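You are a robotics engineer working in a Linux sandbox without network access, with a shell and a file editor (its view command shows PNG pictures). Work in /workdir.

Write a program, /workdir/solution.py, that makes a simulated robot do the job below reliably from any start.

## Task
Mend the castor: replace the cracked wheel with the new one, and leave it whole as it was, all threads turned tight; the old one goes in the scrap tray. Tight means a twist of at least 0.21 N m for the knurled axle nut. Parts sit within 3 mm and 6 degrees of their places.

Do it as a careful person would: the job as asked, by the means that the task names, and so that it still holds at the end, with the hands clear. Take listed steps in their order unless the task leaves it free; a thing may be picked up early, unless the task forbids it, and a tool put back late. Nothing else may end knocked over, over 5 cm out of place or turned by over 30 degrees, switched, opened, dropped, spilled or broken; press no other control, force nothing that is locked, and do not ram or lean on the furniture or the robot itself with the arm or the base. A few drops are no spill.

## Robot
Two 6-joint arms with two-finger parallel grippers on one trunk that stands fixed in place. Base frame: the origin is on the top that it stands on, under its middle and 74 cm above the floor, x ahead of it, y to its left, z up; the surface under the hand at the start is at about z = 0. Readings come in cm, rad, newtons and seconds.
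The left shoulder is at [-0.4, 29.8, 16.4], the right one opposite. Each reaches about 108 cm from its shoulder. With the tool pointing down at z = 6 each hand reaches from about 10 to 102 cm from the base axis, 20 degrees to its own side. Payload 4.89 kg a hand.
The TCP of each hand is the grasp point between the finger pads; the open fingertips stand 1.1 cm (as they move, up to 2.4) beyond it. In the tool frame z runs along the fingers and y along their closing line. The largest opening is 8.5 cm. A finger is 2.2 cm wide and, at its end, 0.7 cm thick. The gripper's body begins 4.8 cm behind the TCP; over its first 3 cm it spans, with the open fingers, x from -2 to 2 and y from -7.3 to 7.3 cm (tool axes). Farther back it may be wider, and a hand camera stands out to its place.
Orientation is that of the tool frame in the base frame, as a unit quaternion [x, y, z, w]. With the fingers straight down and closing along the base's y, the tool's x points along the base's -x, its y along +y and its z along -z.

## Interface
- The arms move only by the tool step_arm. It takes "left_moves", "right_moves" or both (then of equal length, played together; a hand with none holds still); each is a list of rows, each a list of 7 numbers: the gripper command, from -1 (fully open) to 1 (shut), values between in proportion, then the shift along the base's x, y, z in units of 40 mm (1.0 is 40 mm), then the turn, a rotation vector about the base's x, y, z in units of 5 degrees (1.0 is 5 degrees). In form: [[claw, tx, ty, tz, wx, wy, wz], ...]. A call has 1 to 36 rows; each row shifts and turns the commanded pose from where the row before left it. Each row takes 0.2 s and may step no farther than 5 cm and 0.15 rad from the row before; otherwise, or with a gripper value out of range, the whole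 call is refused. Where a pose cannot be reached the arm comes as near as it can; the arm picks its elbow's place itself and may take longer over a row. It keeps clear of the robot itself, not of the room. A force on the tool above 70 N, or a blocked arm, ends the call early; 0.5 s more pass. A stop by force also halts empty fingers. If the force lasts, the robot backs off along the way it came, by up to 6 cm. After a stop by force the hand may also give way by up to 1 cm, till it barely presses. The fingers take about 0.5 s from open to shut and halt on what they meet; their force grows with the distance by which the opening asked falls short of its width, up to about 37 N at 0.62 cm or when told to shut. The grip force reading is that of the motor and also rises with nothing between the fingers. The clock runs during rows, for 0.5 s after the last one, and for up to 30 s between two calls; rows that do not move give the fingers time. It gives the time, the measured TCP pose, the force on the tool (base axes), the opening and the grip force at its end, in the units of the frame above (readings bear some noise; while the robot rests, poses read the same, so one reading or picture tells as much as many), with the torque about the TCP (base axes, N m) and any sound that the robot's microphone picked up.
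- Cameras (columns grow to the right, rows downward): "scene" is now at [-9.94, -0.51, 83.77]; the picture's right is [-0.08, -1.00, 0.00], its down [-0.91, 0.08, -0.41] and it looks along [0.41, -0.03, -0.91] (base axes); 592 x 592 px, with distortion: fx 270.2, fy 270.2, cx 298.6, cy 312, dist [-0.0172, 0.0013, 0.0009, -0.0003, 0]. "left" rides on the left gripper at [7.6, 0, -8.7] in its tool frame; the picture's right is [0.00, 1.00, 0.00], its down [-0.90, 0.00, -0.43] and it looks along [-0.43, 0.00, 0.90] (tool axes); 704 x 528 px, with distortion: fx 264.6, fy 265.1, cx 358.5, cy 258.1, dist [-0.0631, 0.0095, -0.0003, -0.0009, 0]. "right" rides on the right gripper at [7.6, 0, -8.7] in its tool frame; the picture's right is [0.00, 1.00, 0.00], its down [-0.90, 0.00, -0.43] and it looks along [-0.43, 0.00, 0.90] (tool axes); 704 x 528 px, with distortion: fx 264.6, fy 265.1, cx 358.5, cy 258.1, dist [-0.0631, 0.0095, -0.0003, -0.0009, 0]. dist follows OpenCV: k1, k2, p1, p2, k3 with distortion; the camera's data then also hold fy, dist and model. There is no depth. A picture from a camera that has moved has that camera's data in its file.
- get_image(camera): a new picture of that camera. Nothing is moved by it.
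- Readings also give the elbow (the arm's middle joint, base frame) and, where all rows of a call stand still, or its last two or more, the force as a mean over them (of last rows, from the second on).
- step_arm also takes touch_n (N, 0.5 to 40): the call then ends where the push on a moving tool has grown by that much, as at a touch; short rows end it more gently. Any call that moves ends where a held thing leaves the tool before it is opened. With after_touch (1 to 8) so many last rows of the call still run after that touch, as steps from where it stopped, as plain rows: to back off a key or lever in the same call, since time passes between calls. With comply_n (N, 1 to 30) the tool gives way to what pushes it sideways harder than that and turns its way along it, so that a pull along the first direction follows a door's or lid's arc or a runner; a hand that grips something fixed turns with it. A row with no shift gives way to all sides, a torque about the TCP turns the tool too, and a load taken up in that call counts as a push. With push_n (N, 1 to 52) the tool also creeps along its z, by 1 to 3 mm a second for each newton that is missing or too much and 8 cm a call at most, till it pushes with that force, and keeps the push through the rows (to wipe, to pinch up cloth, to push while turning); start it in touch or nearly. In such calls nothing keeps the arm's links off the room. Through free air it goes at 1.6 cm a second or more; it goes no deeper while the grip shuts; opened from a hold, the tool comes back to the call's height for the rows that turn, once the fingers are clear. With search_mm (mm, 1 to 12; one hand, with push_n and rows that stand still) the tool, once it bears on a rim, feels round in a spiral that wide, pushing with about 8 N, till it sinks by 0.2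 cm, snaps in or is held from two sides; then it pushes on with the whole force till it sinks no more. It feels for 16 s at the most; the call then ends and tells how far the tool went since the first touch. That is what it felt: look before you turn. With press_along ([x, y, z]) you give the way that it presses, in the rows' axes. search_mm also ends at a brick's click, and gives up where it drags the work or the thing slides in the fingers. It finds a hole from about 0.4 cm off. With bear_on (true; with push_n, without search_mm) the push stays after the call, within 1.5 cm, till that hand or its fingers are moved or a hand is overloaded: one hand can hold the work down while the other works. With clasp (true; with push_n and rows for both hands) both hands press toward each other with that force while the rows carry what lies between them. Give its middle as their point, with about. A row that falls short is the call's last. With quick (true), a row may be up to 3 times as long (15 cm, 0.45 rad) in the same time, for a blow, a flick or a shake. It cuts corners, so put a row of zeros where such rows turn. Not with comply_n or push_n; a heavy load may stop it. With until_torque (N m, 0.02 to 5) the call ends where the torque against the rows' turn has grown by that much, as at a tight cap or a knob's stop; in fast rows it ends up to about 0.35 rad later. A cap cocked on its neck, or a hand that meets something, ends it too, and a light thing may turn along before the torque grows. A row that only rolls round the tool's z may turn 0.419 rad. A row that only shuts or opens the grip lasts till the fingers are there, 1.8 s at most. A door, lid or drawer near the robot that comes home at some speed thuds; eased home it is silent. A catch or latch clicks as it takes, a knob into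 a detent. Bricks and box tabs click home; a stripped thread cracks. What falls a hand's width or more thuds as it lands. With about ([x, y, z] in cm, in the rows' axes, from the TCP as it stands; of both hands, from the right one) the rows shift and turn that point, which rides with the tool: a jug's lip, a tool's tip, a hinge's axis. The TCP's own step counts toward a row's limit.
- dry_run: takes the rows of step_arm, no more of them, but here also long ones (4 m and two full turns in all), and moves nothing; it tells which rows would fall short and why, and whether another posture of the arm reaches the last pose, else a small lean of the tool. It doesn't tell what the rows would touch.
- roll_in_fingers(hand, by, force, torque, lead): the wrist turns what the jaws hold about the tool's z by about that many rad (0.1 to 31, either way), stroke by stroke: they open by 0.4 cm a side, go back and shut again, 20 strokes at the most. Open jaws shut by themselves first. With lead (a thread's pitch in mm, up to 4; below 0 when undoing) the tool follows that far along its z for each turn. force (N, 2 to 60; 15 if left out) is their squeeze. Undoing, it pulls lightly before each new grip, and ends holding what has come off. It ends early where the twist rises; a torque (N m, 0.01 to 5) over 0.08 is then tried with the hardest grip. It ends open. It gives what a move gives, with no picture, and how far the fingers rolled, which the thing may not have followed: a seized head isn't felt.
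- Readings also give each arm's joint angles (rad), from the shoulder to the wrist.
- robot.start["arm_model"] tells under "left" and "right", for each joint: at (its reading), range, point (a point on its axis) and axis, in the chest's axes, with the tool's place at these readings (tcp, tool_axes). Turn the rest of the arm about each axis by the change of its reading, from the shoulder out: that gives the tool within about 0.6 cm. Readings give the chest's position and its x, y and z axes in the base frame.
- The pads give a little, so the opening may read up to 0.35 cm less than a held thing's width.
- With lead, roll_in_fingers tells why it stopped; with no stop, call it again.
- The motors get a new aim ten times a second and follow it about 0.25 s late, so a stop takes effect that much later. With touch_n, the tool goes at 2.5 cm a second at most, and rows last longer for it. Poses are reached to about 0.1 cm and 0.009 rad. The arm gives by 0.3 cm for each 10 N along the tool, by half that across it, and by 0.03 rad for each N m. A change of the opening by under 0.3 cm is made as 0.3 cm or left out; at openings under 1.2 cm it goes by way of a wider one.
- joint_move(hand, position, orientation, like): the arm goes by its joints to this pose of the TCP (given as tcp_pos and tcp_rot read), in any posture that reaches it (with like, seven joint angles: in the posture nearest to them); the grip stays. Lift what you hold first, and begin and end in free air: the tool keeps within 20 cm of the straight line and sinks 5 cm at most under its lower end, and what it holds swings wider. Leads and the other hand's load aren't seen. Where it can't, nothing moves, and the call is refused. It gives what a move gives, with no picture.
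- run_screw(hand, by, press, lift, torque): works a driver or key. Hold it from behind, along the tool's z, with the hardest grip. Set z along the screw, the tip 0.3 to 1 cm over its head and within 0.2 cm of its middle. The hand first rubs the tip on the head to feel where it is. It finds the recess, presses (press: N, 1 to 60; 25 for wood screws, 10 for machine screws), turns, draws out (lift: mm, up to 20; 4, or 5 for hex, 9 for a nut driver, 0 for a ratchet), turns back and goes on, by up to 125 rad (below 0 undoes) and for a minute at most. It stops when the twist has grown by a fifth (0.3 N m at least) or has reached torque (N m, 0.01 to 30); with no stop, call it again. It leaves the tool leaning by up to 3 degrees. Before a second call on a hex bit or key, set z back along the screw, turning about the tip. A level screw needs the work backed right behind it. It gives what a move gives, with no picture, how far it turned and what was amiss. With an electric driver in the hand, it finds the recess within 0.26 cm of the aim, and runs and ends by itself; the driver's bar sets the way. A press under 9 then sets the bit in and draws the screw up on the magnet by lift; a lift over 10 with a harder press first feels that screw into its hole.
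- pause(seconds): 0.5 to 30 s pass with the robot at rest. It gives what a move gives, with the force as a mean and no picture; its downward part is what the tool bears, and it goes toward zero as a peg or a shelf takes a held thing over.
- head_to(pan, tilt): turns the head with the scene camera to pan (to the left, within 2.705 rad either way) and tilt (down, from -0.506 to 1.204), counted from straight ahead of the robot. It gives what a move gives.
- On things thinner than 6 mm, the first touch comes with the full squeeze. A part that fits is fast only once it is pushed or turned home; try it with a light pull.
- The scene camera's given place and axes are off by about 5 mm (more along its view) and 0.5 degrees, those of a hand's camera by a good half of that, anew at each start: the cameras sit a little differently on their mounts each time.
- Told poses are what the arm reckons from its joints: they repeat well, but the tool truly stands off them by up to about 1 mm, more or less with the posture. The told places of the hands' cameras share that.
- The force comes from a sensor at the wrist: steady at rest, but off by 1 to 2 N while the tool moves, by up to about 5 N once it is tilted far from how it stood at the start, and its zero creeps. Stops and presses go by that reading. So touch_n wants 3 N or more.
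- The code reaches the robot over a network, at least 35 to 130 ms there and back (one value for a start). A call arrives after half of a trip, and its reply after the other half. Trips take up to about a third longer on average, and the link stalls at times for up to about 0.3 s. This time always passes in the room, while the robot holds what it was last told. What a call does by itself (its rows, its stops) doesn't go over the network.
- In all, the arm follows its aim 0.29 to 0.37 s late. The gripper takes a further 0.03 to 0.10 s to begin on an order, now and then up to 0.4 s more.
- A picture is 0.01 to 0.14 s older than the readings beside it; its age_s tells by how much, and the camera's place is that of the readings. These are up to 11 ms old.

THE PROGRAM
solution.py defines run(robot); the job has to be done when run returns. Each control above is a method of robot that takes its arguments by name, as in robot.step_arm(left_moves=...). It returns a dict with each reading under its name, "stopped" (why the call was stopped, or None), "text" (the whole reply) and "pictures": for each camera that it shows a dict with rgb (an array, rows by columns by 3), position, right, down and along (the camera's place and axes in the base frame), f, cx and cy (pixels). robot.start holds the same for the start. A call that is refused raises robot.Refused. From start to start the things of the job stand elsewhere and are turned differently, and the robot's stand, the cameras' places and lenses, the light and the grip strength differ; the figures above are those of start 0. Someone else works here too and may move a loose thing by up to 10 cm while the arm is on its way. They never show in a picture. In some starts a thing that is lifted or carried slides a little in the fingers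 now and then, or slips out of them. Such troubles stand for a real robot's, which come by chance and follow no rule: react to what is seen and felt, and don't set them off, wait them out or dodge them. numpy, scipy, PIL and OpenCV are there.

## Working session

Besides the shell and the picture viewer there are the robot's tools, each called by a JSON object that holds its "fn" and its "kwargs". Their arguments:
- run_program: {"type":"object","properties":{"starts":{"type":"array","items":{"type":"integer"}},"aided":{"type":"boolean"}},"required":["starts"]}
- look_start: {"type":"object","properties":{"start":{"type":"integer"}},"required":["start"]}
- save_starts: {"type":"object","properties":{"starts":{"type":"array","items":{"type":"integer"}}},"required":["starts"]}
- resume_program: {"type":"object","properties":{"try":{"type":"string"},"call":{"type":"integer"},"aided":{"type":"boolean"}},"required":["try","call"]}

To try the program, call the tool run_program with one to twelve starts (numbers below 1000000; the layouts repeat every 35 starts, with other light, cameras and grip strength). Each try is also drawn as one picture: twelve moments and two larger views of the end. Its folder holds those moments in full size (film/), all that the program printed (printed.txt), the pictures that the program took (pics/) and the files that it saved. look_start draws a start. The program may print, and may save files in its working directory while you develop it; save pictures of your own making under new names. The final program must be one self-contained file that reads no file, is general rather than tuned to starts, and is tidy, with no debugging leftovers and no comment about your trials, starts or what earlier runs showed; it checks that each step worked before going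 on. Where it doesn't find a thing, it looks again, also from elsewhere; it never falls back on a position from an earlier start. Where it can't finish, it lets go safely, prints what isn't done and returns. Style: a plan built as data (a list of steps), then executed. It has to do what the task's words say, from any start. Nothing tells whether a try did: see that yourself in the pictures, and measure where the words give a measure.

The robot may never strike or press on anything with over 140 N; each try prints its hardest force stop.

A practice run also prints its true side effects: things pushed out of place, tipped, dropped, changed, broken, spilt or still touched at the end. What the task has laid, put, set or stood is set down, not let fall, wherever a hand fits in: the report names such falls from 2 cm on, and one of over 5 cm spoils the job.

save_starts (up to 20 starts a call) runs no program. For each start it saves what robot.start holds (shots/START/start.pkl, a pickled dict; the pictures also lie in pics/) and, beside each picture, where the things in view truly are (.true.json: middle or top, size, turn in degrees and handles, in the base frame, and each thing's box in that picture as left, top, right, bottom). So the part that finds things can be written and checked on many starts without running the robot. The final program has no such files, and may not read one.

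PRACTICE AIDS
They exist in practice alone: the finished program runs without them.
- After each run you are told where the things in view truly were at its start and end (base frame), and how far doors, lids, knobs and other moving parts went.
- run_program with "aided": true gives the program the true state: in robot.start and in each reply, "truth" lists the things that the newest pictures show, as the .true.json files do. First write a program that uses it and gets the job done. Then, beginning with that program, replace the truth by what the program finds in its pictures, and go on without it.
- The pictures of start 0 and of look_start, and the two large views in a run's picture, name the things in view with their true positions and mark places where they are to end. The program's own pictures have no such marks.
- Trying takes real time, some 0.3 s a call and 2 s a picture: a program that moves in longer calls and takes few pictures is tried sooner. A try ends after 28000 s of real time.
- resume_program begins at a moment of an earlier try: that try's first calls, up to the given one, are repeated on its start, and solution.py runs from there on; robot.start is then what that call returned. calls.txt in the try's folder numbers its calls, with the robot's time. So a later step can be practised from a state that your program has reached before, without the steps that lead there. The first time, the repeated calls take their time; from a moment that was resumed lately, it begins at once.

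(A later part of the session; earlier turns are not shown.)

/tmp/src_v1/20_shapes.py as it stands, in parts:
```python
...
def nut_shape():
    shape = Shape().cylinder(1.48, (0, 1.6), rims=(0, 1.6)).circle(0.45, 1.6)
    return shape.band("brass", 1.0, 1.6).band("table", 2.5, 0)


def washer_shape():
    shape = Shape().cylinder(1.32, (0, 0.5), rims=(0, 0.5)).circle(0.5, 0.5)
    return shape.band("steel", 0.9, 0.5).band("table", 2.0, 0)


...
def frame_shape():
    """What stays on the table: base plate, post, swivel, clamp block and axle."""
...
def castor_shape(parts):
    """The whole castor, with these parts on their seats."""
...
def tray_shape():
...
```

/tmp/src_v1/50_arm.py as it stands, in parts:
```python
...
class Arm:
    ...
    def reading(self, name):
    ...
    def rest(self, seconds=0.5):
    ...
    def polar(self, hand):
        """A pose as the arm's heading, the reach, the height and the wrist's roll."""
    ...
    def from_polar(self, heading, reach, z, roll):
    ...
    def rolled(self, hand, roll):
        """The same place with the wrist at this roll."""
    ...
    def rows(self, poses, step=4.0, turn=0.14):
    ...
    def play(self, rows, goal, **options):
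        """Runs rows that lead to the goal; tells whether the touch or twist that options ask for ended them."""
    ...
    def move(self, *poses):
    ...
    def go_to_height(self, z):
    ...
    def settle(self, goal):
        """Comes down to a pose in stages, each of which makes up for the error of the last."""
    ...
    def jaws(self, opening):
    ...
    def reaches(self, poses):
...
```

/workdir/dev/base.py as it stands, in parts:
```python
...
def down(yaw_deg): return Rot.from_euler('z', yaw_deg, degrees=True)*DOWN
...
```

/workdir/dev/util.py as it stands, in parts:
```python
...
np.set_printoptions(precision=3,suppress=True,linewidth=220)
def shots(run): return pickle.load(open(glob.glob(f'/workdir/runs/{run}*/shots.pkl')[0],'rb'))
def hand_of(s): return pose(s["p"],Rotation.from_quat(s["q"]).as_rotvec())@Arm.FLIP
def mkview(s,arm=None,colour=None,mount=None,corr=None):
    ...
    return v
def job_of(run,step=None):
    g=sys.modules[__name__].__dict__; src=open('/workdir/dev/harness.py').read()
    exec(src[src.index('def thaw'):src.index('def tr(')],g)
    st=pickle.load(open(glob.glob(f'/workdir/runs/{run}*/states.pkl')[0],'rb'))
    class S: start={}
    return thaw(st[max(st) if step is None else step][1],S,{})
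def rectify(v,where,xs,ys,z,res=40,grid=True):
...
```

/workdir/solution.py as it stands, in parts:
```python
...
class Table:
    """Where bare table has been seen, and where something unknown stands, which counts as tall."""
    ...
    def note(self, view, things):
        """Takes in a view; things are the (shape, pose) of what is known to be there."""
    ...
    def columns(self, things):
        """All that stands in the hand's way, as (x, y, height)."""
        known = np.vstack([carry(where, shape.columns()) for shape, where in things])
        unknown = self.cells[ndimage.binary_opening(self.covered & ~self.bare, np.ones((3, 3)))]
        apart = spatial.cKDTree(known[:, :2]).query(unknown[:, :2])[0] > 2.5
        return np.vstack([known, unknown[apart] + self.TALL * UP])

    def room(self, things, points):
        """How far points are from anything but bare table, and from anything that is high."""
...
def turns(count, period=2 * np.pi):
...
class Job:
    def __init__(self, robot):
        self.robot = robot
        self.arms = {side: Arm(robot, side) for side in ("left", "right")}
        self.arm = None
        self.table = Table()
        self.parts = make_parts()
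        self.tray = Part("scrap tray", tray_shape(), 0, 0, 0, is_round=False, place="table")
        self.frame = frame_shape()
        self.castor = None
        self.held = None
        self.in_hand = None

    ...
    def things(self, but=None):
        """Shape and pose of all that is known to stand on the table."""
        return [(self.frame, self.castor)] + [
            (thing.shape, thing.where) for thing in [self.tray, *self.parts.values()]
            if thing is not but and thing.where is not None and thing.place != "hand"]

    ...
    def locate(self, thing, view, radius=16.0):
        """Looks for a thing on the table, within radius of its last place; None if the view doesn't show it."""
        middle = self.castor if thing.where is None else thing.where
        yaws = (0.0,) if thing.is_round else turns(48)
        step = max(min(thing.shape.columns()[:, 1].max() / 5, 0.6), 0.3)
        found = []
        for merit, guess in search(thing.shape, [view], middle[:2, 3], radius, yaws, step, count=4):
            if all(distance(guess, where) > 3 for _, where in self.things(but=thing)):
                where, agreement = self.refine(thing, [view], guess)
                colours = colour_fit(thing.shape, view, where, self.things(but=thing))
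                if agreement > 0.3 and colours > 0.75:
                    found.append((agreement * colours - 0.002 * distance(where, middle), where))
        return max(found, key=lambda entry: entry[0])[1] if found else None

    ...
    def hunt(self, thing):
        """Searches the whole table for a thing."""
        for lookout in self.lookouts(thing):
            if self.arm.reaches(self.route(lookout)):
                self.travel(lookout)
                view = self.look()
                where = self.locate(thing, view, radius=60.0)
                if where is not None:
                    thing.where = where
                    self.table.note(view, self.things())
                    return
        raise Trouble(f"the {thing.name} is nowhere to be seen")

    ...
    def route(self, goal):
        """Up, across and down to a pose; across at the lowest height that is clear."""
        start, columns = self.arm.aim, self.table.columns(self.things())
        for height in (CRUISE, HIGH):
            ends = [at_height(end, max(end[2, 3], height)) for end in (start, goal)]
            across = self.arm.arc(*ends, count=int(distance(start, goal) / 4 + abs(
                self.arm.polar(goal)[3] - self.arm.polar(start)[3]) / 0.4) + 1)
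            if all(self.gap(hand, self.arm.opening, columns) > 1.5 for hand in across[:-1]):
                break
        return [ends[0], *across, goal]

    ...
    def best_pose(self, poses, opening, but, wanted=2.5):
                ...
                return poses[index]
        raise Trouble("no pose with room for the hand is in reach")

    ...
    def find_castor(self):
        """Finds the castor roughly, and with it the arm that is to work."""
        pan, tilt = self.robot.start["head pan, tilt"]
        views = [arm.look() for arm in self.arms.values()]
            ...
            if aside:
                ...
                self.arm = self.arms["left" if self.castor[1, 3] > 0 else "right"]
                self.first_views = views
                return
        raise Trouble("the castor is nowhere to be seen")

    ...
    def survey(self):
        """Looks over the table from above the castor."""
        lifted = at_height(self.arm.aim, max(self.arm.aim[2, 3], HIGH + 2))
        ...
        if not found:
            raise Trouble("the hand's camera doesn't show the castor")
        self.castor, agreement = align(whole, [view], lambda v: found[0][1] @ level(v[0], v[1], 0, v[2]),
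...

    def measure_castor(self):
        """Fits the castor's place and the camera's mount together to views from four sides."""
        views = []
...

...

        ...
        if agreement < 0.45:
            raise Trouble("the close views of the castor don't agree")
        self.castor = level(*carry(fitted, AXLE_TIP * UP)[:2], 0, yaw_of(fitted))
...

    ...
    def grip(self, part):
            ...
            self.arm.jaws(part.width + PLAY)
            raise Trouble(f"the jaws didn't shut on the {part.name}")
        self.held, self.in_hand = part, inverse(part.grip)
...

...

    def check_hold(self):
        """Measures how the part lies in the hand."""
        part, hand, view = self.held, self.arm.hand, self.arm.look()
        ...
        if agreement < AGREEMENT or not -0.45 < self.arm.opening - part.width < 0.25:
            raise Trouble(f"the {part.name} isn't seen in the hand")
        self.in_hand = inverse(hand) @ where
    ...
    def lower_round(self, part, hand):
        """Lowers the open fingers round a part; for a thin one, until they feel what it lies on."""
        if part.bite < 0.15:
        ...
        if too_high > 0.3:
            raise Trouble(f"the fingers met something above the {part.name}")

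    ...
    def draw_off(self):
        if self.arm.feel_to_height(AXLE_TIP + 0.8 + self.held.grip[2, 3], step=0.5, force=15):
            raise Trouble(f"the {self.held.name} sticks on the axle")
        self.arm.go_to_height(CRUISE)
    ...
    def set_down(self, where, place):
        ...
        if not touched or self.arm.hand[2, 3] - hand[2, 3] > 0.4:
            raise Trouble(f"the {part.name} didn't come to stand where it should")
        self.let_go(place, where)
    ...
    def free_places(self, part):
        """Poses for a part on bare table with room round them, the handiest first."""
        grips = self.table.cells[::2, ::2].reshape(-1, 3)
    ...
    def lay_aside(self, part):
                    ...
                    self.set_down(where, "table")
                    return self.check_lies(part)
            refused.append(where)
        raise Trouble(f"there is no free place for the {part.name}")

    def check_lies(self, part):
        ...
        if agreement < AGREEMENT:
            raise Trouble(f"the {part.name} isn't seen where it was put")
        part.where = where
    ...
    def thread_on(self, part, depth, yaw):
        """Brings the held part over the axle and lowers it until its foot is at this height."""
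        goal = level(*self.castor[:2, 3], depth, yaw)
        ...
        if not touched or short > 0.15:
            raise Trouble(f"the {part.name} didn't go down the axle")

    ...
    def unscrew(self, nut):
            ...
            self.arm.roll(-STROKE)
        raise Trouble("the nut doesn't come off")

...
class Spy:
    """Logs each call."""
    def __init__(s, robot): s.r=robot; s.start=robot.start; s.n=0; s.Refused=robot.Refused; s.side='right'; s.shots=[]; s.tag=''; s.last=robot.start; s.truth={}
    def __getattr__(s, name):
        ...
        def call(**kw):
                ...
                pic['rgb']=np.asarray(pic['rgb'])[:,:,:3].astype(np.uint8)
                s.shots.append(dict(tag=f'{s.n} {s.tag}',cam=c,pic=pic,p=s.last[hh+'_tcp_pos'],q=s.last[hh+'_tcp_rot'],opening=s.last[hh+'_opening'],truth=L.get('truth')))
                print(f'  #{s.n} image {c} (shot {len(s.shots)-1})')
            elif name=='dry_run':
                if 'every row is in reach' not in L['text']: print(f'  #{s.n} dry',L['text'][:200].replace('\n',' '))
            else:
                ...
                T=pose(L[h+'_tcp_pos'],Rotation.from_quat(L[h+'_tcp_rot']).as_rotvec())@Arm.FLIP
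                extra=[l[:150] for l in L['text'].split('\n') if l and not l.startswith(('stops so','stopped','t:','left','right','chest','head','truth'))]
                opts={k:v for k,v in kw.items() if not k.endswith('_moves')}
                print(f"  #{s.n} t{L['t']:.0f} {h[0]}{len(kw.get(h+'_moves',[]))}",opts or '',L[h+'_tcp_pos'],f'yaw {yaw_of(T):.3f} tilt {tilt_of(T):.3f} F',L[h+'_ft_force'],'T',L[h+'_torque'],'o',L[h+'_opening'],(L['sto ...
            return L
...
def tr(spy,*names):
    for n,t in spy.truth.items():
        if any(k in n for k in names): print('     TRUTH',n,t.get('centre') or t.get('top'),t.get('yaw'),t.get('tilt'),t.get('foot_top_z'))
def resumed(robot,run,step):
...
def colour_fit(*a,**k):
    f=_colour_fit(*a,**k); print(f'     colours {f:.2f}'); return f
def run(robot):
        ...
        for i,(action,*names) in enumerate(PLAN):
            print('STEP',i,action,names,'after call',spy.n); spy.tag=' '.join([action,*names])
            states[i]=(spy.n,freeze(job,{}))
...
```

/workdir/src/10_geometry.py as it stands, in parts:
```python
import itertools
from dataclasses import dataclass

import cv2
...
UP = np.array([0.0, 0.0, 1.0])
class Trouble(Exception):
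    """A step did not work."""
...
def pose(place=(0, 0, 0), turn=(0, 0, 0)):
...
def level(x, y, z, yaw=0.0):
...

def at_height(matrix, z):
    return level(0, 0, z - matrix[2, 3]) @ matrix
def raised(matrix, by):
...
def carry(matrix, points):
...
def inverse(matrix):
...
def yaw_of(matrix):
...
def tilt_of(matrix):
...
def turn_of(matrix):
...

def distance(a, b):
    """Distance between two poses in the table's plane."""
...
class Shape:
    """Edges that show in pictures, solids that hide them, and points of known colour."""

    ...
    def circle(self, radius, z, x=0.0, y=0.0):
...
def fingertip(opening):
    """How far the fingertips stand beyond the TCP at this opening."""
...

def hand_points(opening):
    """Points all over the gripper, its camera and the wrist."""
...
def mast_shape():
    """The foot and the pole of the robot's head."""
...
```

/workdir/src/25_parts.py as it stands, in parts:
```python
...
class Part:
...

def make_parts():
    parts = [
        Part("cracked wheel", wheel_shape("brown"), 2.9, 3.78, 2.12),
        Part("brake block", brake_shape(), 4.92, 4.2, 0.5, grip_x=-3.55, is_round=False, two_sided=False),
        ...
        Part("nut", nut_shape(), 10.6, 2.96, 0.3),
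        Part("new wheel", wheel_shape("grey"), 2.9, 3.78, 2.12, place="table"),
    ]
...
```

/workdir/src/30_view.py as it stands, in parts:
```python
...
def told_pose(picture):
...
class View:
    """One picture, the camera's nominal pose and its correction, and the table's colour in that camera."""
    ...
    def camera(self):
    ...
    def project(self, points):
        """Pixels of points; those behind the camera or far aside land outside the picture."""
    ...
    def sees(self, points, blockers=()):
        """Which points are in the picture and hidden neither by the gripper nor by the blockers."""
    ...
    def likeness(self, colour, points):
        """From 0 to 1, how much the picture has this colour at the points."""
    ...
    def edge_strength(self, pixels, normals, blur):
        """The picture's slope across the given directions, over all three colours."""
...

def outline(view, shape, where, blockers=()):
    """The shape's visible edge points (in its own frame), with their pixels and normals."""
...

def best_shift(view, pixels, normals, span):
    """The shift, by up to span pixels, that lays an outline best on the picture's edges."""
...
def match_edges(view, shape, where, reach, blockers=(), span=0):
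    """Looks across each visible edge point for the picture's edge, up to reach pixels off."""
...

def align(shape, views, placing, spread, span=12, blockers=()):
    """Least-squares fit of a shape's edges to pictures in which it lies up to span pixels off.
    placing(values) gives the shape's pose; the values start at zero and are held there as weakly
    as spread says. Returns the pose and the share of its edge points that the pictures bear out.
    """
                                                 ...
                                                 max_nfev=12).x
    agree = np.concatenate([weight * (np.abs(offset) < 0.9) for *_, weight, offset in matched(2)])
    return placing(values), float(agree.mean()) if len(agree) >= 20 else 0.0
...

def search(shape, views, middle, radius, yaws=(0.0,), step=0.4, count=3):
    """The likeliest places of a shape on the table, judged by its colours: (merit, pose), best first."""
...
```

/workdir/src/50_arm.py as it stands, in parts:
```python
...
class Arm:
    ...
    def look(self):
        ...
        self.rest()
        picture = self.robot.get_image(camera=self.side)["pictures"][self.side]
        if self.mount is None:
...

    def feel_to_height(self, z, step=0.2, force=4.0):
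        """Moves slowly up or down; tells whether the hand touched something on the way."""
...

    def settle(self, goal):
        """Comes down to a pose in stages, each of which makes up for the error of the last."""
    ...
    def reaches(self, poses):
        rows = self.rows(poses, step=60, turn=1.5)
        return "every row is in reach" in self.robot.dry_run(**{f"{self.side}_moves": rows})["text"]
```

```bash
cd /workdir; python3 - <<'E'
def sub(f,a,b):
    s=open(f).read(); assert a in s,(f,a); open(f,'w').write(s.replace(a,b,1))
def cut(f,a,b,new):
    s=open(f).read(); i=s.index(a); j=s.index(b,i); open(f,'w').write(s[:i]+new+s[j:])
sub('src/20_shapes.py','.circle(0.45, 1.6)','.circle(0.45, 1.6).circle(0.45, 0)')
sub('src/20_shapes.py','.circle(0.5, 0.5)','.circle(0.5, 0.5).circle(0.5, 0)')
sub('src/10_geometry.py','''def at_height(''','''def leaning(angle):
    """A turn about the fingers' closing line; above zero it lifts the hand's camera."""
    return pose(turn=(0, angle, 0))


def at_height(''')
sub('src/25_parts.py','''

def make_parts''','''
    def attitudes(self):
        """The ways in which it may lie on something after a fall, as poses over its middle."""
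        if self.is_round:
            tilts = [(0.0, 0.0), *itertools.product([0.4], turns(6)), *itertools.product([np.pi / 2], turns(16))]
        else:
            tilts = itertools.product((0.0, 0.3, -0.3), turns(36))
        surface = self.shape.surface()
        for tilt, yaw in tilts:
            turned = level(0, 0, 0, yaw) @ leaning(tilt)
            points = carry(turned, surface)
            yield level(*-(points.min(0) + points.max(0))[:2] / 2, -points[:, 2].min()) @ turned


def make_parts''')
sub('src/10_geometry.py','''def distance(a, b):''','''def turns(count):
    return np.arange(count) * 2 * np.pi / count


def distance(a, b):''')
A='src/50_arm.py'
cut(A,'    def feel_to_height','    def settle','''    def feel(self, goal, step=0.2, force=4.0):
        """Moves slowly; tells whether the hand touched something on the way."""
        return self.play(self.rows([goal], step), goal, touch_n=force)

    def feel_to_height(self, z, step=0.2, force=4.0):
        return self.feel(at_height(self.aim, z), step, force)

''')
E
cat > src/35_fallen.py <<'E'


def likely_poses(shape, attitude, views, spots, seen):
    """Of the spots, the two on which a shape in this attitude best fits the colours and edges of the views."""
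    weights = seen / np.maximum(seen.sum(axis=0), 1)
    colour = shape.patches[0][0]
    coloured = carry(attitude, np.vstack([points for name, points in shape.patches if name == colour]))
    for points, least in ((coloured[:1], 0.3), (coloured, 0.6)):
        share = sum(weight * view.likeness(colour, spots[:, None] + points).mean(axis=1)
                    for view, weight in zip(views, weights))
        keep = np.flatnonzero(share > least)
        if not len(keep):
            return []
        spots, weights, share = spots[keep], weights[:, keep], share[keep]
    skip = len(shape.points) // 50 + 1
    points, ahead = (carry(attitude, (shape.points + step * shape.tangents)[::skip]) for step in (0, 0.05))
    merit = np.zeros(len(spots))
    for view, weight in zip(views, weights):
        pixels = view.project(spots[:, None] + points)
        strength = view.edge_strength(pixels, across(view.project(spots[:, None] + ahead) - pixels), 1.3)
        merit += weight * share * (strength / (strength + 0.05)).mean(axis=1)
    first = spots[merit.argmax()]
    second = spots[(merit * (np.linalg.norm(spots - first, axis=1) > 1.5)).argmax()]
    return [level(*spot) @ attitude for spot in (first, second)]


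def resting_spots(middle, radius, things):
    """Points on the table and on the tops of things, within radius of the middle."""
    cells = np.mgrid[-radius:radius:0.25, -radius:radius:0.25, 0:1].reshape(3, -1).T
    cells = cells[np.hypot(*cells[:, :2].T) < radius] + (*middle[:2, 3], 0)
    spots = [cells]
    for shape, where in things:
        local = carry(inverse(where), cells)[:, :2]
        for low, high, _ in shape.solids:
            spots.append(cells[((local > low[:2]) & (local < high[:2])).all(axis=1)] + (where[2, 3] + high[2]) * UP)
    return np.vstack(spots)


def find_fallen(part, views, spots, things, guesses=()):
    """The pose of a part that lies anyhow on one of the spots, or near a guess; None if the views don't show it."""
    seen = np.array([view.sees(spots + min(part.height, 1.0) * UP, things) for view in views])
    guesses = [*guesses, *(guess for attitude in part.attitudes()
                           for guess in likely_poses(part.shape, attitude, views, spots, seen))]
    guesses.sort(key=lambda guess: -agreement(part.shape, views, guess, things, reach=3))
    spread = (0.5, 0.5, 0.4, 0.2, 0.2, 1e-6 if part.is_round else 0.1)
    best, best_merit = None, 0.4
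    for guess in guesses[:8]:
        where, share = align(part.shape, views, about(guess, part.pinch), spread, 6, things)
        merit = share * colour_fit(part.shape, views, where, things, surroundings=False)
        if merit > best_merit:
            best, best_merit = where, merit
    return best
E
python3 - <<'E'
def sub(f,a,b):
    s=open(f).read(); assert a in s,(f,a); open(f,'w').write(s.replace(a,b,1))
def cut(f,a,b,new):
    s=open(f).read(); i=s.index(a); j=s.index(b,i); open(f,'w').write(s[:i]+new+s[j:])
V='/workdir/src/30_view.py'
cut(V,'def outline(','def best_shift','''def across(directions):
    """Unit normals to directions in a picture."""
    return directions[..., ::-1] * (1, -1) / (np.linalg.norm(directions, axis=-1, keepdims=True) + 1e-12)


def outline(view, shape, where, blockers=()):
    """The shape's visible edge points (in its own frame), with their pixels and normals."""
    points = carry(where, shape.points)
    seen = view.sees(points, [(shape, where), *blockers])
    pixels = view.project(points[seen])
    ahead = view.project(carry(where, (shape.points + 0.02 * shape.tangents)[seen]))
    return shape.points[seen], pixels, across(ahead - pixels)


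''')
sub(V,'def align(shape','''def agreement(shape, views, where, blockers=(), reach=2):
    """The share of the shape's visible edge points that the pictures bear out."""
    matches = [match_edges(view, shape, where, reach, blockers) for view in views]
    borne = np.concatenate([weight * (np.abs(offset) < reach - 1.1) for *_, weight, offset in matches])
    return float(borne.mean()) if len(borne) >= 20 else 0.0


def about(where, pivot):
    """A placing that shifts and turns a shape freely about a pivot in its frame."""
    return lambda values: where @ pivot @ pose(values[:3], values[3:]) @ inverse(pivot)


def align(shape''')
cut(V,'    agree = np.concatenate','def search(','''    return placing(values), agreement(shape, views, placing(values), blockers)


def colour_fit(shape, views, where, blockers=(), surroundings=True):
    """From 0 to 1, how well the pictures have the shape's colours where they should show."""
    found = {}
    for (colour, points), view in itertools.product(shape.patches, views):
        if surroundings or colour != "table":
            seen = view.sees(carry(where, points + 0.15 * UP), [(shape, where), *blockers])
            found.setdefault(colour, []).extend(view.likeness(colour, carry(where, points))[seen])
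    return float(np.prod([np.mean(values or [0.7]) for values in found.values()]) ** (1 / len(found)))


''')
sub(V,"as spread says. Returns the pose and the share of its edge points that the pictures bear out.","as spread says. Returns the pose and its agreement with the pictures.")
E
cat > src/60_job.py <<'E'


# ---------------------------------------------------------------- the job

CRUISE = 18.0            # TCP height at which a held part clears the castor
HIGH = 32.0              # TCP height at which the hand clears everything on the table
AXLE_TIP = 11.65
PITCH = 0.125
STROKE = 5.2             # turn of the wrist between two grips on the nut
TIGHT = 0.34             # N m, well over what the task asks for
PLAY = 1.3               # how much wider than a part the jaws open for it
AGREEMENT = 0.35         # share of a shape's edges that a picture must bear out


class Job:
    def __init__(self, robot):
        self.robot = robot
        self.arms = {side: Arm(robot, side) for side in ("left", "right")}
        self.arm = None
        self.table = Table()
        self.parts = make_parts()
        self.tray = Part("scrap tray", tray_shape(), is_round=False, place="table")
        self.castor = None
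        self.first_views = []
        self.held = self.in_hand = None

    # ------------------------------------------------------------ what is where

    def seat(self, part):
        return raised(self.castor, part.seat)

    def place_castor(self, where):
        self.castor = where
        for part in self.parts.values():
            if part.place == "axle":
                part.where = self.seat(part)

    def things(self, but=None):
        """Shape and pose of all that is known to stand on the table."""
        return [(MAST, np.eye(4)), (FRAME, self.castor)] + [
            (thing.shape, thing.where) for thing in [self.tray, *self.parts.values()]
            if thing is not but and thing.where is not None and thing.place not in ("hand", "lost")]

    def whole_castor(self):
        return castor_shape([part for part in self.parts.values() if part.place == "axle"])

    def overview(self):
        picture = self.robot.get_image(camera="scene")["pictures"]["scene"]
        return View(picture, told_pose(picture), np.zeros(6))

    def look(self):
        view = self.arm.look()
        if self.held:
            view.blockers.append((self.held.shape, self.arm.hand @ self.in_hand))
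        return view

    def refine(self, thing, view, guess):
        """Fits a thing that lies level to a view: its pose, and how well they agree."""
        spread = (0.5, 0.5, 1e-6 if thing.is_round else 0.1)
        return align(thing.shape, [view], lambda v: guess @ level(v[0], v[1], 0, v[2]), spread,
                     24 if thing is self.tray else 12, self.things(but=thing))

    def locate(self, thing, view, radius=16.0):
        """Looks for a thing on the table, within radius of its last place; None if the view doesn't show it."""
        middle, others = self.castor if thing.where is None else thing.where, self.things(but=thing)
        step = np.clip(thing.shape.points[:, 1].max() / 5, 0.3, 0.6)
        guesses = [guess for _, guess in search(thing.shape, [view], middle[:2, 3], radius,
                                                turns(1 if thing.is_round else 48), step, count=4)]
        best, best_merit = None, 0.0
        for guess in guesses + ([] if thing.where is None else [thing.where]):
            if all(distance(guess, where) > 3 for _, where in others):
                where, share = self.refine(thing, view, guess)
                colours = colour_fit(thing.shape, [view], where, others)
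                merit = share * colours - 0.002 * distance(where, middle)
                if share > AGREEMENT and colours > 0.75 and merit > best_merit:
                    best, best_merit = where, merit
        return best

    def lookouts(self, thing):
        """Goes from one high place to the next, the nearest to a thing's last place first; gives their views."""
        last = self.castor if thing.where is None else thing.where
        spots = [self.arm.from_polar(self.arm.polar(self.castor)[0] + aside, reach, HIGH, roll)
                 for aside, reach, roll in ((0, 35, 0), (0.7, 46, 0), (-0.7, 46, 0), (0, 35, 1.6), (0, 35, -1.6),
                                            (-0.7, 46, 2.8), (0.7, 46, 2.8), (0, 35, 2.8))]
        for spot in sorted(spots, key=lambda spot: distance(spot, last)):
            if self.arm.reaches(self.route(spot)):
                self.travel(spot)
                yield self.look()

    def hunt(self, thing):
        """Searches the whole table for a thing that stands on it."""
        for view in self.lookouts(thing):
            where = self.locate(thing, view, radius=60.0)
            if where is not None:
                thing.where = where
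                return self.table.note(view, self.things())
        raise Trouble(f"the {thing.name} is nowhere to be seen")

    def inspect(self, part, middle):
        """Looks from three sides for a part that lies anyhow near a place; tells whether it is there."""
        views = []
        rolls = sorted((-2.1, 0, 2.1), key=lambda roll: roll * -self.arm.polar(self.arm.aim)[3])
        for roll in rolls:
            over = [self.arm.rolled(at_height(middle, z), roll) for z in (CRUISE, HIGH)]
            over += [self.arm.rolled(at_height(self.castor, HIGH), roll)]
            self.travel(self.best_pose(over, self.arm.opening, wanted=1.0))
            views.append(self.look())
        on_axle = [at_height(self.castor, z) for z in np.arange(part.seat, AXLE_TIP, 0.3)]
        where = find_fallen(part, views, resting_spots(middle, 14.0, self.things()), self.things(), on_axle)
        if where is None:
            return False
        upright, flat = tilt_of(where) < 0.15, level(*where[:3, 3], yaw_of(where))
        if upright and distance(where, self.castor) < 0.4:
            part.place, part.where = "axle", at_height(self.castor, max(where[2, 3], part.seat))
        elif upright and where[2, 3] < 0.2:
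            part.place, part.where = "table", at_height(flat, 0)
        else:
            part.place, part.where = "astray", flat if tilt_of(where) < 0.08 else where
        return True

    def find(self, part):
        """Finds a part that has fallen, or isn't where it was."""
        self.arm.jaws(8.5)
        if self.inspect(part, part.where):
            return
        for view in self.lookouts(part):
            rough = find_fallen(part, [view], resting_spots(part.where, 45.0, []), self.things())
            if rough is not None and self.inspect(part, rough):
                return
        raise Trouble(f"the {part.name} is nowhere to be seen")

    # ------------------------------------------------------------ moving about

    def gap(self, hands, opening, but=None):
        """How near the hand comes to anything at these poses."""
        points = np.vstack([carry(hand, hand_points(round(opening, 1))) for hand in hands])
        unknown = spatial.cKDTree(self.table.unknown(self.things()))
        return min(unknown.query(points[points[:, 2] < Table.TALL, :2], distance_upper_bound=5)[0].min(initial=5),
                   *(shape.gap(carry(inverse(where), points)) for shape, where in self.things(but)))

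    def route(self, goal):
        """Up, across and down to a pose; across at the lowest height that is clear."""
        start = self.arm.aim
        count = int(distance(start, goal) / 4 + abs(self.arm.polar(goal)[3] - self.arm.polar(start)[3]) / 0.4) + 1
        for height in (CRUISE, HIGH):
            ends = [at_height(end, max(end[2, 3], height)) for end in (start, goal)]
            arc = self.arm.arc(*ends, count)
            if count == 1 or self.gap(arc[:-1], self.arm.opening) > 1.5:
                break
        return [ends[0], *arc, goal]

    def travel(self, goal):
        up, *arc, down = self.route(goal)
        if up[2, 3] > self.arm.hand[2, 3] + 0.5:
            self.arm.move(up)
        self.arm.move(*arc)
        if down[2, 3] < self.arm.hand[2, 3] - 0.5:
            self.arm.move(down)

    def best_pose(self, poses, opening, but=None, wanted=2.5):
        """The first of the hand's poses that it reaches and that leaves it the wanted room, else the roomiest."""
        tight = []
        for hand in poses:
            way_in = [hand @ level(0, 0, back) for back in (4, 2, 0)]
            way_in[:0] = [at_height(way_in[0], z) for z in np.arange(CRUISE, way_in[0][2, 3], -3.0)]
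            gap = self.gap(way_in, opening, but)
            if gap >= wanted and self.arm.reaches(self.route(hand)):
                return hand
            if 0 < gap < wanted:
                tight.append((gap, hand))
        for _, hand in sorted(tight, key=lambda entry: -entry[0])[:20]:
            if self.arm.reaches(self.route(hand)):
                return hand
        raise Trouble("no pose with room for the hand is in reach")

    def yaws_at(self, place):
        """All the hand's yaws at a place, the nearest to the castor's first."""
        rolls = np.linspace(-2.8, 2.8, 29)
        plain = self.arm.polar(level(*place, yaw_of(self.castor)))[3]
        return [yaw_of(self.arm.rolled(level(*place), roll)) for roll in rolls[np.abs(rolls - plain).argsort()]]

    # ------------------------------------------------------------ getting ready

    def find_castor(self):
        """Finds the castor roughly, and with it the arm that is to work."""
        pan, tilt = self.robot.start["head pan, tilt"]
        self.first_views = [arm.look() for arm in self.arms.values()]
        for aside in (0.0, 0.4, -0.4):
            if aside:
                self.robot.head_to(pan=pan + aside, tilt=tilt - 0.1)
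            self.first_views.append(self.overview())
            found = search(self.whole_castor(), self.first_views[-1:], (35, 0), 60, turns(48), step=0.6)
            if found and found[0][0] > 0.55:
                self.place_castor(found[0][1])
                self.arm = self.arms["left" if self.castor[1, 3] > 0 else "right"]
                return
        raise Trouble("the castor is nowhere to be seen")

    def park_other_arm(self):
        arm = next(arm for arm in self.arms.values() if arm is not self.arm)
        lifted = raised(arm.aim, 6)
        arm.move(lifted, *arm.arc(lifted, arm.from_polar(-arm.sign * 0.8, 30, 62, 0)))

    def survey(self):
        """Looks over the table from above the castor."""
        lifted = at_height(self.arm.aim, max(self.arm.aim[2, 3], HIGH + 2))
        self.arm.move(lifted, *self.arm.arc(lifted, at_height(self.castor, HIGH)))
        view, whole = self.look(), self.whole_castor()
        found = search(whole, [view], self.castor[:2, 3], 8, turns(96), step=0.3)
        if not found:
            raise Trouble("the hand's camera doesn't show the castor")
        self.place_castor(align(whole, [view], lambda v: found[0][1] @ level(v[0], v[1], 0, v[2]), (1, 1, 0.1))[0])
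        loose = (self.tray, self.parts["new wheel"])
        for thing in loose:
            thing.where = self.locate(thing, view, radius=55.0)
        for seen in [*self.first_views, view, self.overview()]:
            self.table.note(seen, self.things())
        for thing in loose:
            if thing.where is None:
                self.hunt(thing)

    def measure_castor(self):
        """Fits the castor's place and the camera's mount together to views from four sides."""
        views = []
        for roll in (2.34, 0.78, -0.78, -2.34):
            self.travel(self.arm.rolled(at_height(self.castor, CRUISE), roll))
            views.append(self.look())
        rough, mount = raised(self.castor, AXLE_TIP), self.arm.mount_correction

        def placing(values):
            mount[:] = values[:6]
            return rough @ pose((*values[6:8], 0), values[8:]) @ level(0, 0, -AXLE_TIP)

        fitted, share = align(self.whole_castor(), views, placing,
                              [0.3] * 3 + [0.008] * 3 + [0.5, 0.5, 0.004, 0.004, 0.05], span=18)
        if share < 0.45:
            raise Trouble("the close views of the castor don't agree")
        self.place_castor(level(*carry(fitted, AXLE_TIP * UP)[:2], 0, yaw_of(fitted)))

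    # ------------------------------------------------------------ holding a part

    def jaws_fit(self, part):
        return -0.45 < self.arm.opening - part.width < 0.25

    def grip(self, part):
        self.arm.jaws(0)
        if not self.jaws_fit(part):
            self.arm.jaws(part.width + PLAY)
            part.place = "lost"
            raise Trouble(f"the jaws didn't shut on the {part.name}")
        self.held, part.place = part, "hand"
        self.in_hand = inverse(self.arm.hand) @ part.where
        if part.is_round:
            axis = self.in_hand[:3, 2]
            self.in_hand[:3, :3] = leaning(np.arctan2(axis[0], axis[2]))[:3, :3]

    def let_go(self, place, where):
        part, self.held = self.held, None
        part.place, part.where = place, where
        self.arm.jaws(part.width + PLAY)

    def check_hold(self):
        """Measures how the part lies in the hand."""
        part, view = self.held, self.arm.look()
        spread = (0.3, 0.3, 0.1, 0.02, 0.02, 1e-6 if part.is_round else 0.03)
        fits = []
        for swing in (0, 0.15, -0.15, 0.35, -0.35, 0.6, -0.6, 0.9, -0.9):
            guess = self.arm.hand @ self.in_hand @ part.pinch @ leaning(swing) @ inverse(part.pinch)
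            fits.append(align(part.shape, [view], about(guess, part.pinch), spread, span=18))
            if fits[0][1] > 0.62:
                break
        where, share = max(fits, key=lambda fit: fit[1] + 0.05 * (fit is fits[0]))
        if share < AGREEMENT or not self.jaws_fit(part):
            raise Trouble(f"the {part.name} isn't seen in the hand")
        self.in_hand = inverse(self.arm.hand) @ where

    def holds_square(self):
        """Whether the part lies in the hand well enough to go on the axle."""
        off = self.held.grip @ self.in_hand
        return tilt_of(off) < 0.07 and abs(yaw_of(off)) < 0.2 and (np.abs(off[:3, 3]) < (0.8, 0.8, 0.45)).all()

    def hand_for(self, where):
        """The hand's pose that brings the held part to this pose, or as near to level as the hand can lean."""
        axis = self.in_hand[:3, 2]
        lean = -np.arctan2(axis[0], axis[2])
        if self.held.two_sided and lean < -1.4:
            lean += np.pi
        yaw = yaw_of(where) - (0 if self.held.is_round else yaw_of(leaning(lean) @ self.in_hand))
        turned = level(0, 0, 0, yaw) @ leaning(np.clip(lean, -0.4, 0.8) if abs(lean) > 0.07 else 0)
        points = carry(turned @ self.in_hand, self.held.shape.surface())
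        origin = carry(turned, self.in_hand[:3, 3])
        if abs(lean) > 0.07:
            origin[2] = points[:, 2].min()
        return level(*(where[:3, 3] - origin)) @ turned

    def lower_round(self, part, hand):
        """Lowers the open fingers round a part; for a thin one, until they feel what it lies on."""
        if part.bite < 0.15:
            touched = self.arm.feel(self.arm.aim @ level(0, 0, (inverse(self.arm.aim) @ hand)[2, 3] - 0.4), step=0.1)
            too_high = self.arm.hand[2, 3] - hand[2, 3]
            self.arm.move(raised(self.arm.aim, 0.2 if touched else 0.0))
        else:
            self.arm.feel(self.arm.aim @ level(0, 0, (inverse(self.arm.aim) @ hand)[2, 3]), step=0.3)
            too_high = self.arm.hand[2, 3] - hand[2, 3]
        if too_high > 0.3:
            part.place = "lost"
            raise Trouble(f"the fingers met something above the {part.name}")

    def reach_round(self, part, yaw):
        """Brings the open fingers round a part that is on the axle."""
        hand = level(*(part.where @ part.grip)[:3, 3], yaw)
        self.arm.jaws(part.width + PLAY)
        self.travel(at_height(hand, CRUISE))
        self.arm.settle(at_height(hand, max(hand[2, 3] + part.height - part.bite, AXLE_TIP) + 0.5))
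        self.lower_round(part, hand)

    def take_off(self, part):
        self.reach_round(part, yaw_of(self.castor) + (self.arm.sign * np.pi / 2 if part.bite < 0.15 else 0))
        self.grip(part)
        self.draw_off()

    def draw_off(self):
        if self.arm.feel_to_height(AXLE_TIP + 0.8 + self.held.grip[2, 3], step=0.5, force=15):
            raise Trouble(f"the {self.held.name} sticks on the axle")
        self.arm.go_to_height(CRUISE)
        self.check_hold()

    def grips(self, part, yaws, leans):
        """The hand's poses that pinch a part where it lies, with the lower fingertip corner just clear."""
        pinch = (part.where @ part.pinch)[:3, 3]
        depth = (part.height - part.bite) / 2
        for lean, yaw in itertools.product(leans, yaws):
            inward = np.clip(0.5 * depth / max(abs(np.sin(lean)), 1e-6), 0.5, 1.1)
            upward = (depth - inward * abs(np.sin(lean))) / np.cos(lean)
            yield (level(*pinch, yaw) @ leaning(lean)
                   @ level(np.sign(lean) * (inward - 1.1), 0, fingertip(part.width) - upward))

    def best_grip(self, part):
        """An upright grip if there is room for one, else a leaning one."""
        if part.is_round and tilt_of(part.where) < 0.08:
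            yaws = self.yaws_at(part.where[:3, 3])
        else:
            x, y = part.where[:2, 2] if part.is_round else part.where[:2, 1] @ ((0, -1), (1, 0))
            yaws = [yaw for yaw in np.arctan2(y, x) + turns(2)
                    if abs(self.arm.polar(level(*part.where[:3, 3], yaw))[3]) < Arm.ROLL_LIMIT]
        for leans, wanted in (((0,), 2.5), ((0.2, -0.2, 0.4, -0.4, 0.6, 0.8), 0.4)):
            try:
                return self.best_pose(self.grips(part, yaws, leans), part.width + PLAY, part, wanted)
            except Trouble:
                continue
        raise Trouble(f"the hand can't get at the {part.name}")

    def look_again(self, part):
        """Measures a part on the table anew; gives how it has moved."""
        view = self.look()
        where = self.locate(part, view)
        if where is None:
            part.place = "lost"
            raise Trouble(f"the {part.name} isn't where it was")
        moved, part.where = where @ inverse(part.where), where
        self.table.note(view, self.things())
        return moved

    def pick_up(self, part):
        self.arm.jaws(part.width + PLAY)
        hand = self.best_grip(part)
        self.travel(at_height(hand @ level(0, 0, 4), CRUISE))
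        for back in (4, part.height - part.bite + 1.1):
            if part.place == "table":
                before, hand = hand, self.look_again(part) @ hand
                if distance(hand, before) > 1.0:
                    raise Trouble(f"the {part.name} has moved")
            self.arm.move(hand @ level(0, 0, back))
        self.arm.settle(hand @ level(0, 0, part.height - part.bite + 0.5))
        self.lower_round(part, hand)
        self.grip(part)
        if self.arm.feel(self.arm.aim @ level(0, 0, 3), step=0.5, force=12):
            raise Trouble(f"the {part.name} is caught")
        self.arm.go_to_height(CRUISE)
        self.check_hold()

    def take(self, part):
        """Gets a part into the hand from wherever it is."""
        if part.place == "lost":
            self.find(part)
        if part.place == "axle":
            (self.unscrew if part.name == "nut" else self.take_off)(part)
        elif part.place != "hand":
            self.pick_up(part)

    def take_square(self, part):
        """Takes a part; one that lies askew in the hand is put down and taken afresh."""
        for _ in range(3):
            self.take(part)
            if self.holds_square():
                return
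            self.put_on_table(part)
        raise Trouble(f"the {part.name} doesn't come to lie square in the hand")

    # ------------------------------------------------------------ putting a part somewhere

    def set_down(self, where, place):
        """Lowers the held part until it stands, lets go of it and sees that it lies there."""
        hand, part = self.hand_for(where), self.held
        self.arm.move(raised(hand, 5.5))
        touched = (self.arm.feel_to_height(hand[2, 3] + 0.8, step=0.5)
                   or self.arm.feel_to_height(hand[2, 3] - 1.0, step=0.15))
        if not touched or self.arm.hand[2, 3] - hand[2, 3] > 0.9:
            raise Trouble(f"the {part.name} didn't come to stand where it should")
        self.let_go("lost", where)
        self.arm.go_to_height(CRUISE)
        self.check_lies(part, place)

    def check_lies(self, part, place):
        where, share = self.refine(part, self.look(), part.where)
        if share < 0.5:
            raise Trouble(f"the {part.name} isn't seen where it was put")
        part.place, part.where = place, where

    def free_places(self, part):
        """Poses for a part on bare table with room round them, the handiest first."""
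        grips = self.table.cells[::2, ::2].reshape(-1, 3)
        reach = np.hypot(*(grips[:, :2] - self.arm.base).T)
        grips = grips[(reach > 29) & (reach < 68)]
        turned = level(0, 0, 0, yaw_of(self.castor)) @ level(-part.grip_x, 0, 0)
        footprint = np.vstack([np.zeros(3), carry(turned, part.shape.points[::8])])
        clear, from_high = self.table.room(self.things(), grips[:, None] + footprint)
        cost = np.hypot(*(grips[:, :2] - self.castor[:2, 3]).T)
        cost += 6 * np.maximum(5.5 - clear.min(axis=1), 0) + 6 * np.maximum(14 - from_high[:, 0], 0)
        usable = (clear.min(axis=1) > 3) & (from_high[:, 0] > 11)
        return [level(*grip) @ turned for grip in grips[usable][cost[usable].argsort()]]

    def is_bare(self, view, part, where):
        around = np.mgrid[-2:2.1:1, -2:2.1:1, 0:1].reshape(3, -1).T
        points = (carry(where, part.shape.points[::8] * (1, 1, 0))[:, None] + around).reshape(-1, 3)
        points = points[view.sees(points, self.things())]
        return (view.likeness("table", points) < 0.3).sum() <= 0.01 * len(points)

    def put_on_table(self, part):
        refused = []
        for where in self.free_places(part):
            if len(refused) > 12:
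                break
            if any(distance(where, other) < 6 for other in refused):
                continue
            hand = self.hand_for(where)
            if self.gap([raised(hand, 1.0)], part.width + PLAY) > 0.5 and self.arm.reaches(self.route(hand)):
                self.travel(at_height(hand, CRUISE))
                self.check_hold()
                if self.is_bare(self.look(), part, where):
                    return self.set_down(where, "table")
            refused.append(where)
        raise Trouble(f"there is no free place for the {part.name}")

    def lay_aside(self, part):
        if part.place == "lost":
            self.find(part)
        if part.place != "table":
            self.take(part)
            self.put_on_table(part)

    def scrap(self, part):
        self.take_square(part)
        spots = [(self.tray.where @ level(x, y, 0.4) @ part.grip)[:3, 3]
                 for x, y in itertools.product((0, -1.3, 1.3), repeat=2)]
        hand = self.best_pose([level(*spot, yaw) for spot in spots for yaw in self.yaws_at(spot)[:21:3]],
                              part.width + PLAY, wanted=1.5)
        self.travel(at_height(hand, CRUISE))
        self.check_hold()
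        where = self.locate(self.tray, self.look())
        if where is None:
            self.hunt(self.tray)
            raise Trouble("the scrap tray wasn't where it had been")
        moved, self.tray.where = (where - self.tray.where)[:2, 3], where
        if np.hypot(*moved) > 1.5:
            raise Trouble("the scrap tray has moved")
        self.set_down(level(*(hand[:2, 3] + moved), 0.4, yaw_of(hand)), "tray")

    def thread_on(self, part, depth, yaw):
        """Brings the held part over the axle and lowers it until its foot is at this height."""
        goal = level(*self.castor[:2, 3], depth, yaw)
        self.travel(at_height(self.hand_for(goal), CRUISE))
        self.check_hold()
        if not self.holds_square():
            raise Trouble(f"the {part.name} has slid in the fingers")
        hand = self.hand_for(goal)
        self.arm.settle(raised(hand, AXLE_TIP + 0.6 - depth))
        touched = self.arm.feel_to_height(hand[2, 3] - 0.6, force=6)
        if not touched or self.arm.hand[2, 3] - hand[2, 3] > 0.35:
            raise Trouble(f"the {part.name} didn't go down the axle")

    def fit(self, part):
        self.take_square(part)
        self.thread_on(part, part.seat, yaw_of(self.castor))
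        self.let_go("lost", self.seat(part))
        self.arm.go_to_height(CRUISE)
        self.check_lies(part, "axle")

    # ------------------------------------------------------------ the thread

    def turn_nut(self, nut, angle, **options):
        """One stroke, in which the hand gives way to the nut's travel; tells whether the twist ended it."""
        travel = angle / (2 * np.pi) * PITCH
        self.arm.move(raised(self.arm.aim, travel / 2))
        seated = self.arm.roll(angle, **options)
        if not seated:
            self.arm.move(raised(self.arm.aim, travel / 2))
            nut.where = raised(nut.where, travel)
        return seated

    def nut_is_loose(self):
        """A light pull, which a nut on its thread doesn't follow."""
        before = self.arm.aim
        if not self.arm.feel(raised(before, 0.7), step=0.1, force=5):
            return True
        self.arm.move(before)
        return False

    def regrip(self, nut, roll):
        self.let_go("axle", nut.where)
        self.arm.roll(roll - self.arm.polar(self.arm.aim)[3])
        self.grip(nut)

    def unscrew(self, nut):
        self.reach_round(nut, yaw_of(self.arm.rolled(self.castor, -STROKE / 2)))
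        self.grip(nut)
        for _ in range(12):
            self.turn_nut(nut, STROKE)
            if self.nut_is_loose():
                return self.draw_off()
            self.regrip(nut, -STROKE / 2)
        raise Trouble("the nut doesn't come off")

    def screw_on(self, nut):
        """Starts the nut on its thread and runs it half way down."""
        self.take_square(nut)
        self.thread_on(nut, AXLE_TIP - 0.2, yaw_of(self.arm.rolled(self.castor, STROKE / 2)))
        nut.where = at_height(self.castor, AXLE_TIP - 0.2)
        self.arm.move(raised(self.arm.aim, -0.1))
        self.turn_nut(nut, -STROKE, until_torque=0.15)
        if self.nut_is_loose():
            raise Trouble("the nut didn't take the thread")
        for _ in range(3):
            self.regrip(nut, STROKE / 2)
            self.turn_nut(nut, -STROKE, until_torque=0.15)
        self.let_go("axle", nut.where)

    def tighten(self, nut):
        if nut.place == "lost":
            self.find(nut)
        self.reach_round(nut, yaw_of(self.arm.rolled(self.castor, STROKE / 2)))
        self.grip(nut)
        for _ in range(9):
            seated = self.turn_nut(nut, -STROKE, per_row=0.1, until_torque=0.12)
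            self.regrip(nut, 1.0 if seated else STROKE / 2)
            if seated:
                break
        twists = [self.arm.reading("torque")[2]]
        while len(twists) < 30 and twists[-1] < TIGHT:
            self.arm.roll(-0.03)
            twists.append(self.arm.reading("torque")[2])
        self.let_go("axle", self.seat(nut))
        self.arm.go_to_height(CRUISE)
        where, share = align(nut.shape, [self.look()], lambda v: raised(self.seat(nut), v[0]), [0.5],
                             blockers=self.things(but=nut))
        if share < AGREEMENT or abs(where[2, 3] - nut.seat) > 0.25:
            nut.place = "lost"
            raise Trouble("the nut isn't down on the washer")
        if max(twists) < 0.75 * TIGHT:
            raise Trouble("the nut doesn't get tight")

    # ------------------------------------------------------------ ends, good or bad

    def recover(self):
        """After trouble: sees whether the part is still in the hand, and lifts the hand clear."""
        self.arm.rest()
        self.arm.aim = start = self.arm.hand
        if self.held and not self.jaws_fit(self.held):
            self.held.place, self.held.where, self.held = "lost", start @ self.in_hand, None
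        if start[2, 3] < CRUISE - 1 and self.arm.feel_to_height(CRUISE, step=0.5, force=12) and self.held:
            self.arm.move(start)
            self.let_go("lost", start @ self.in_hand)
            self.arm.go_to_height(CRUISE)

    def withdraw(self):
        if self.held:
            self.put_on_table(self.held)
        self.arm.go_to_height(HIGH)
E
cat > src/70_plan.py <<'E'


# ---------------------------------------------------------------- the plan

@dataclass
class Step:
    words: str
    action: Callable
    part: str = None


ABOVE_THE_WHEEL = ["washer", "fork plate", "thread guard", "outer wheel", "brake block"]

PLAN = [
    Step("find the castor", Job.find_castor),
    Step("park the other arm", Job.park_other_arm),
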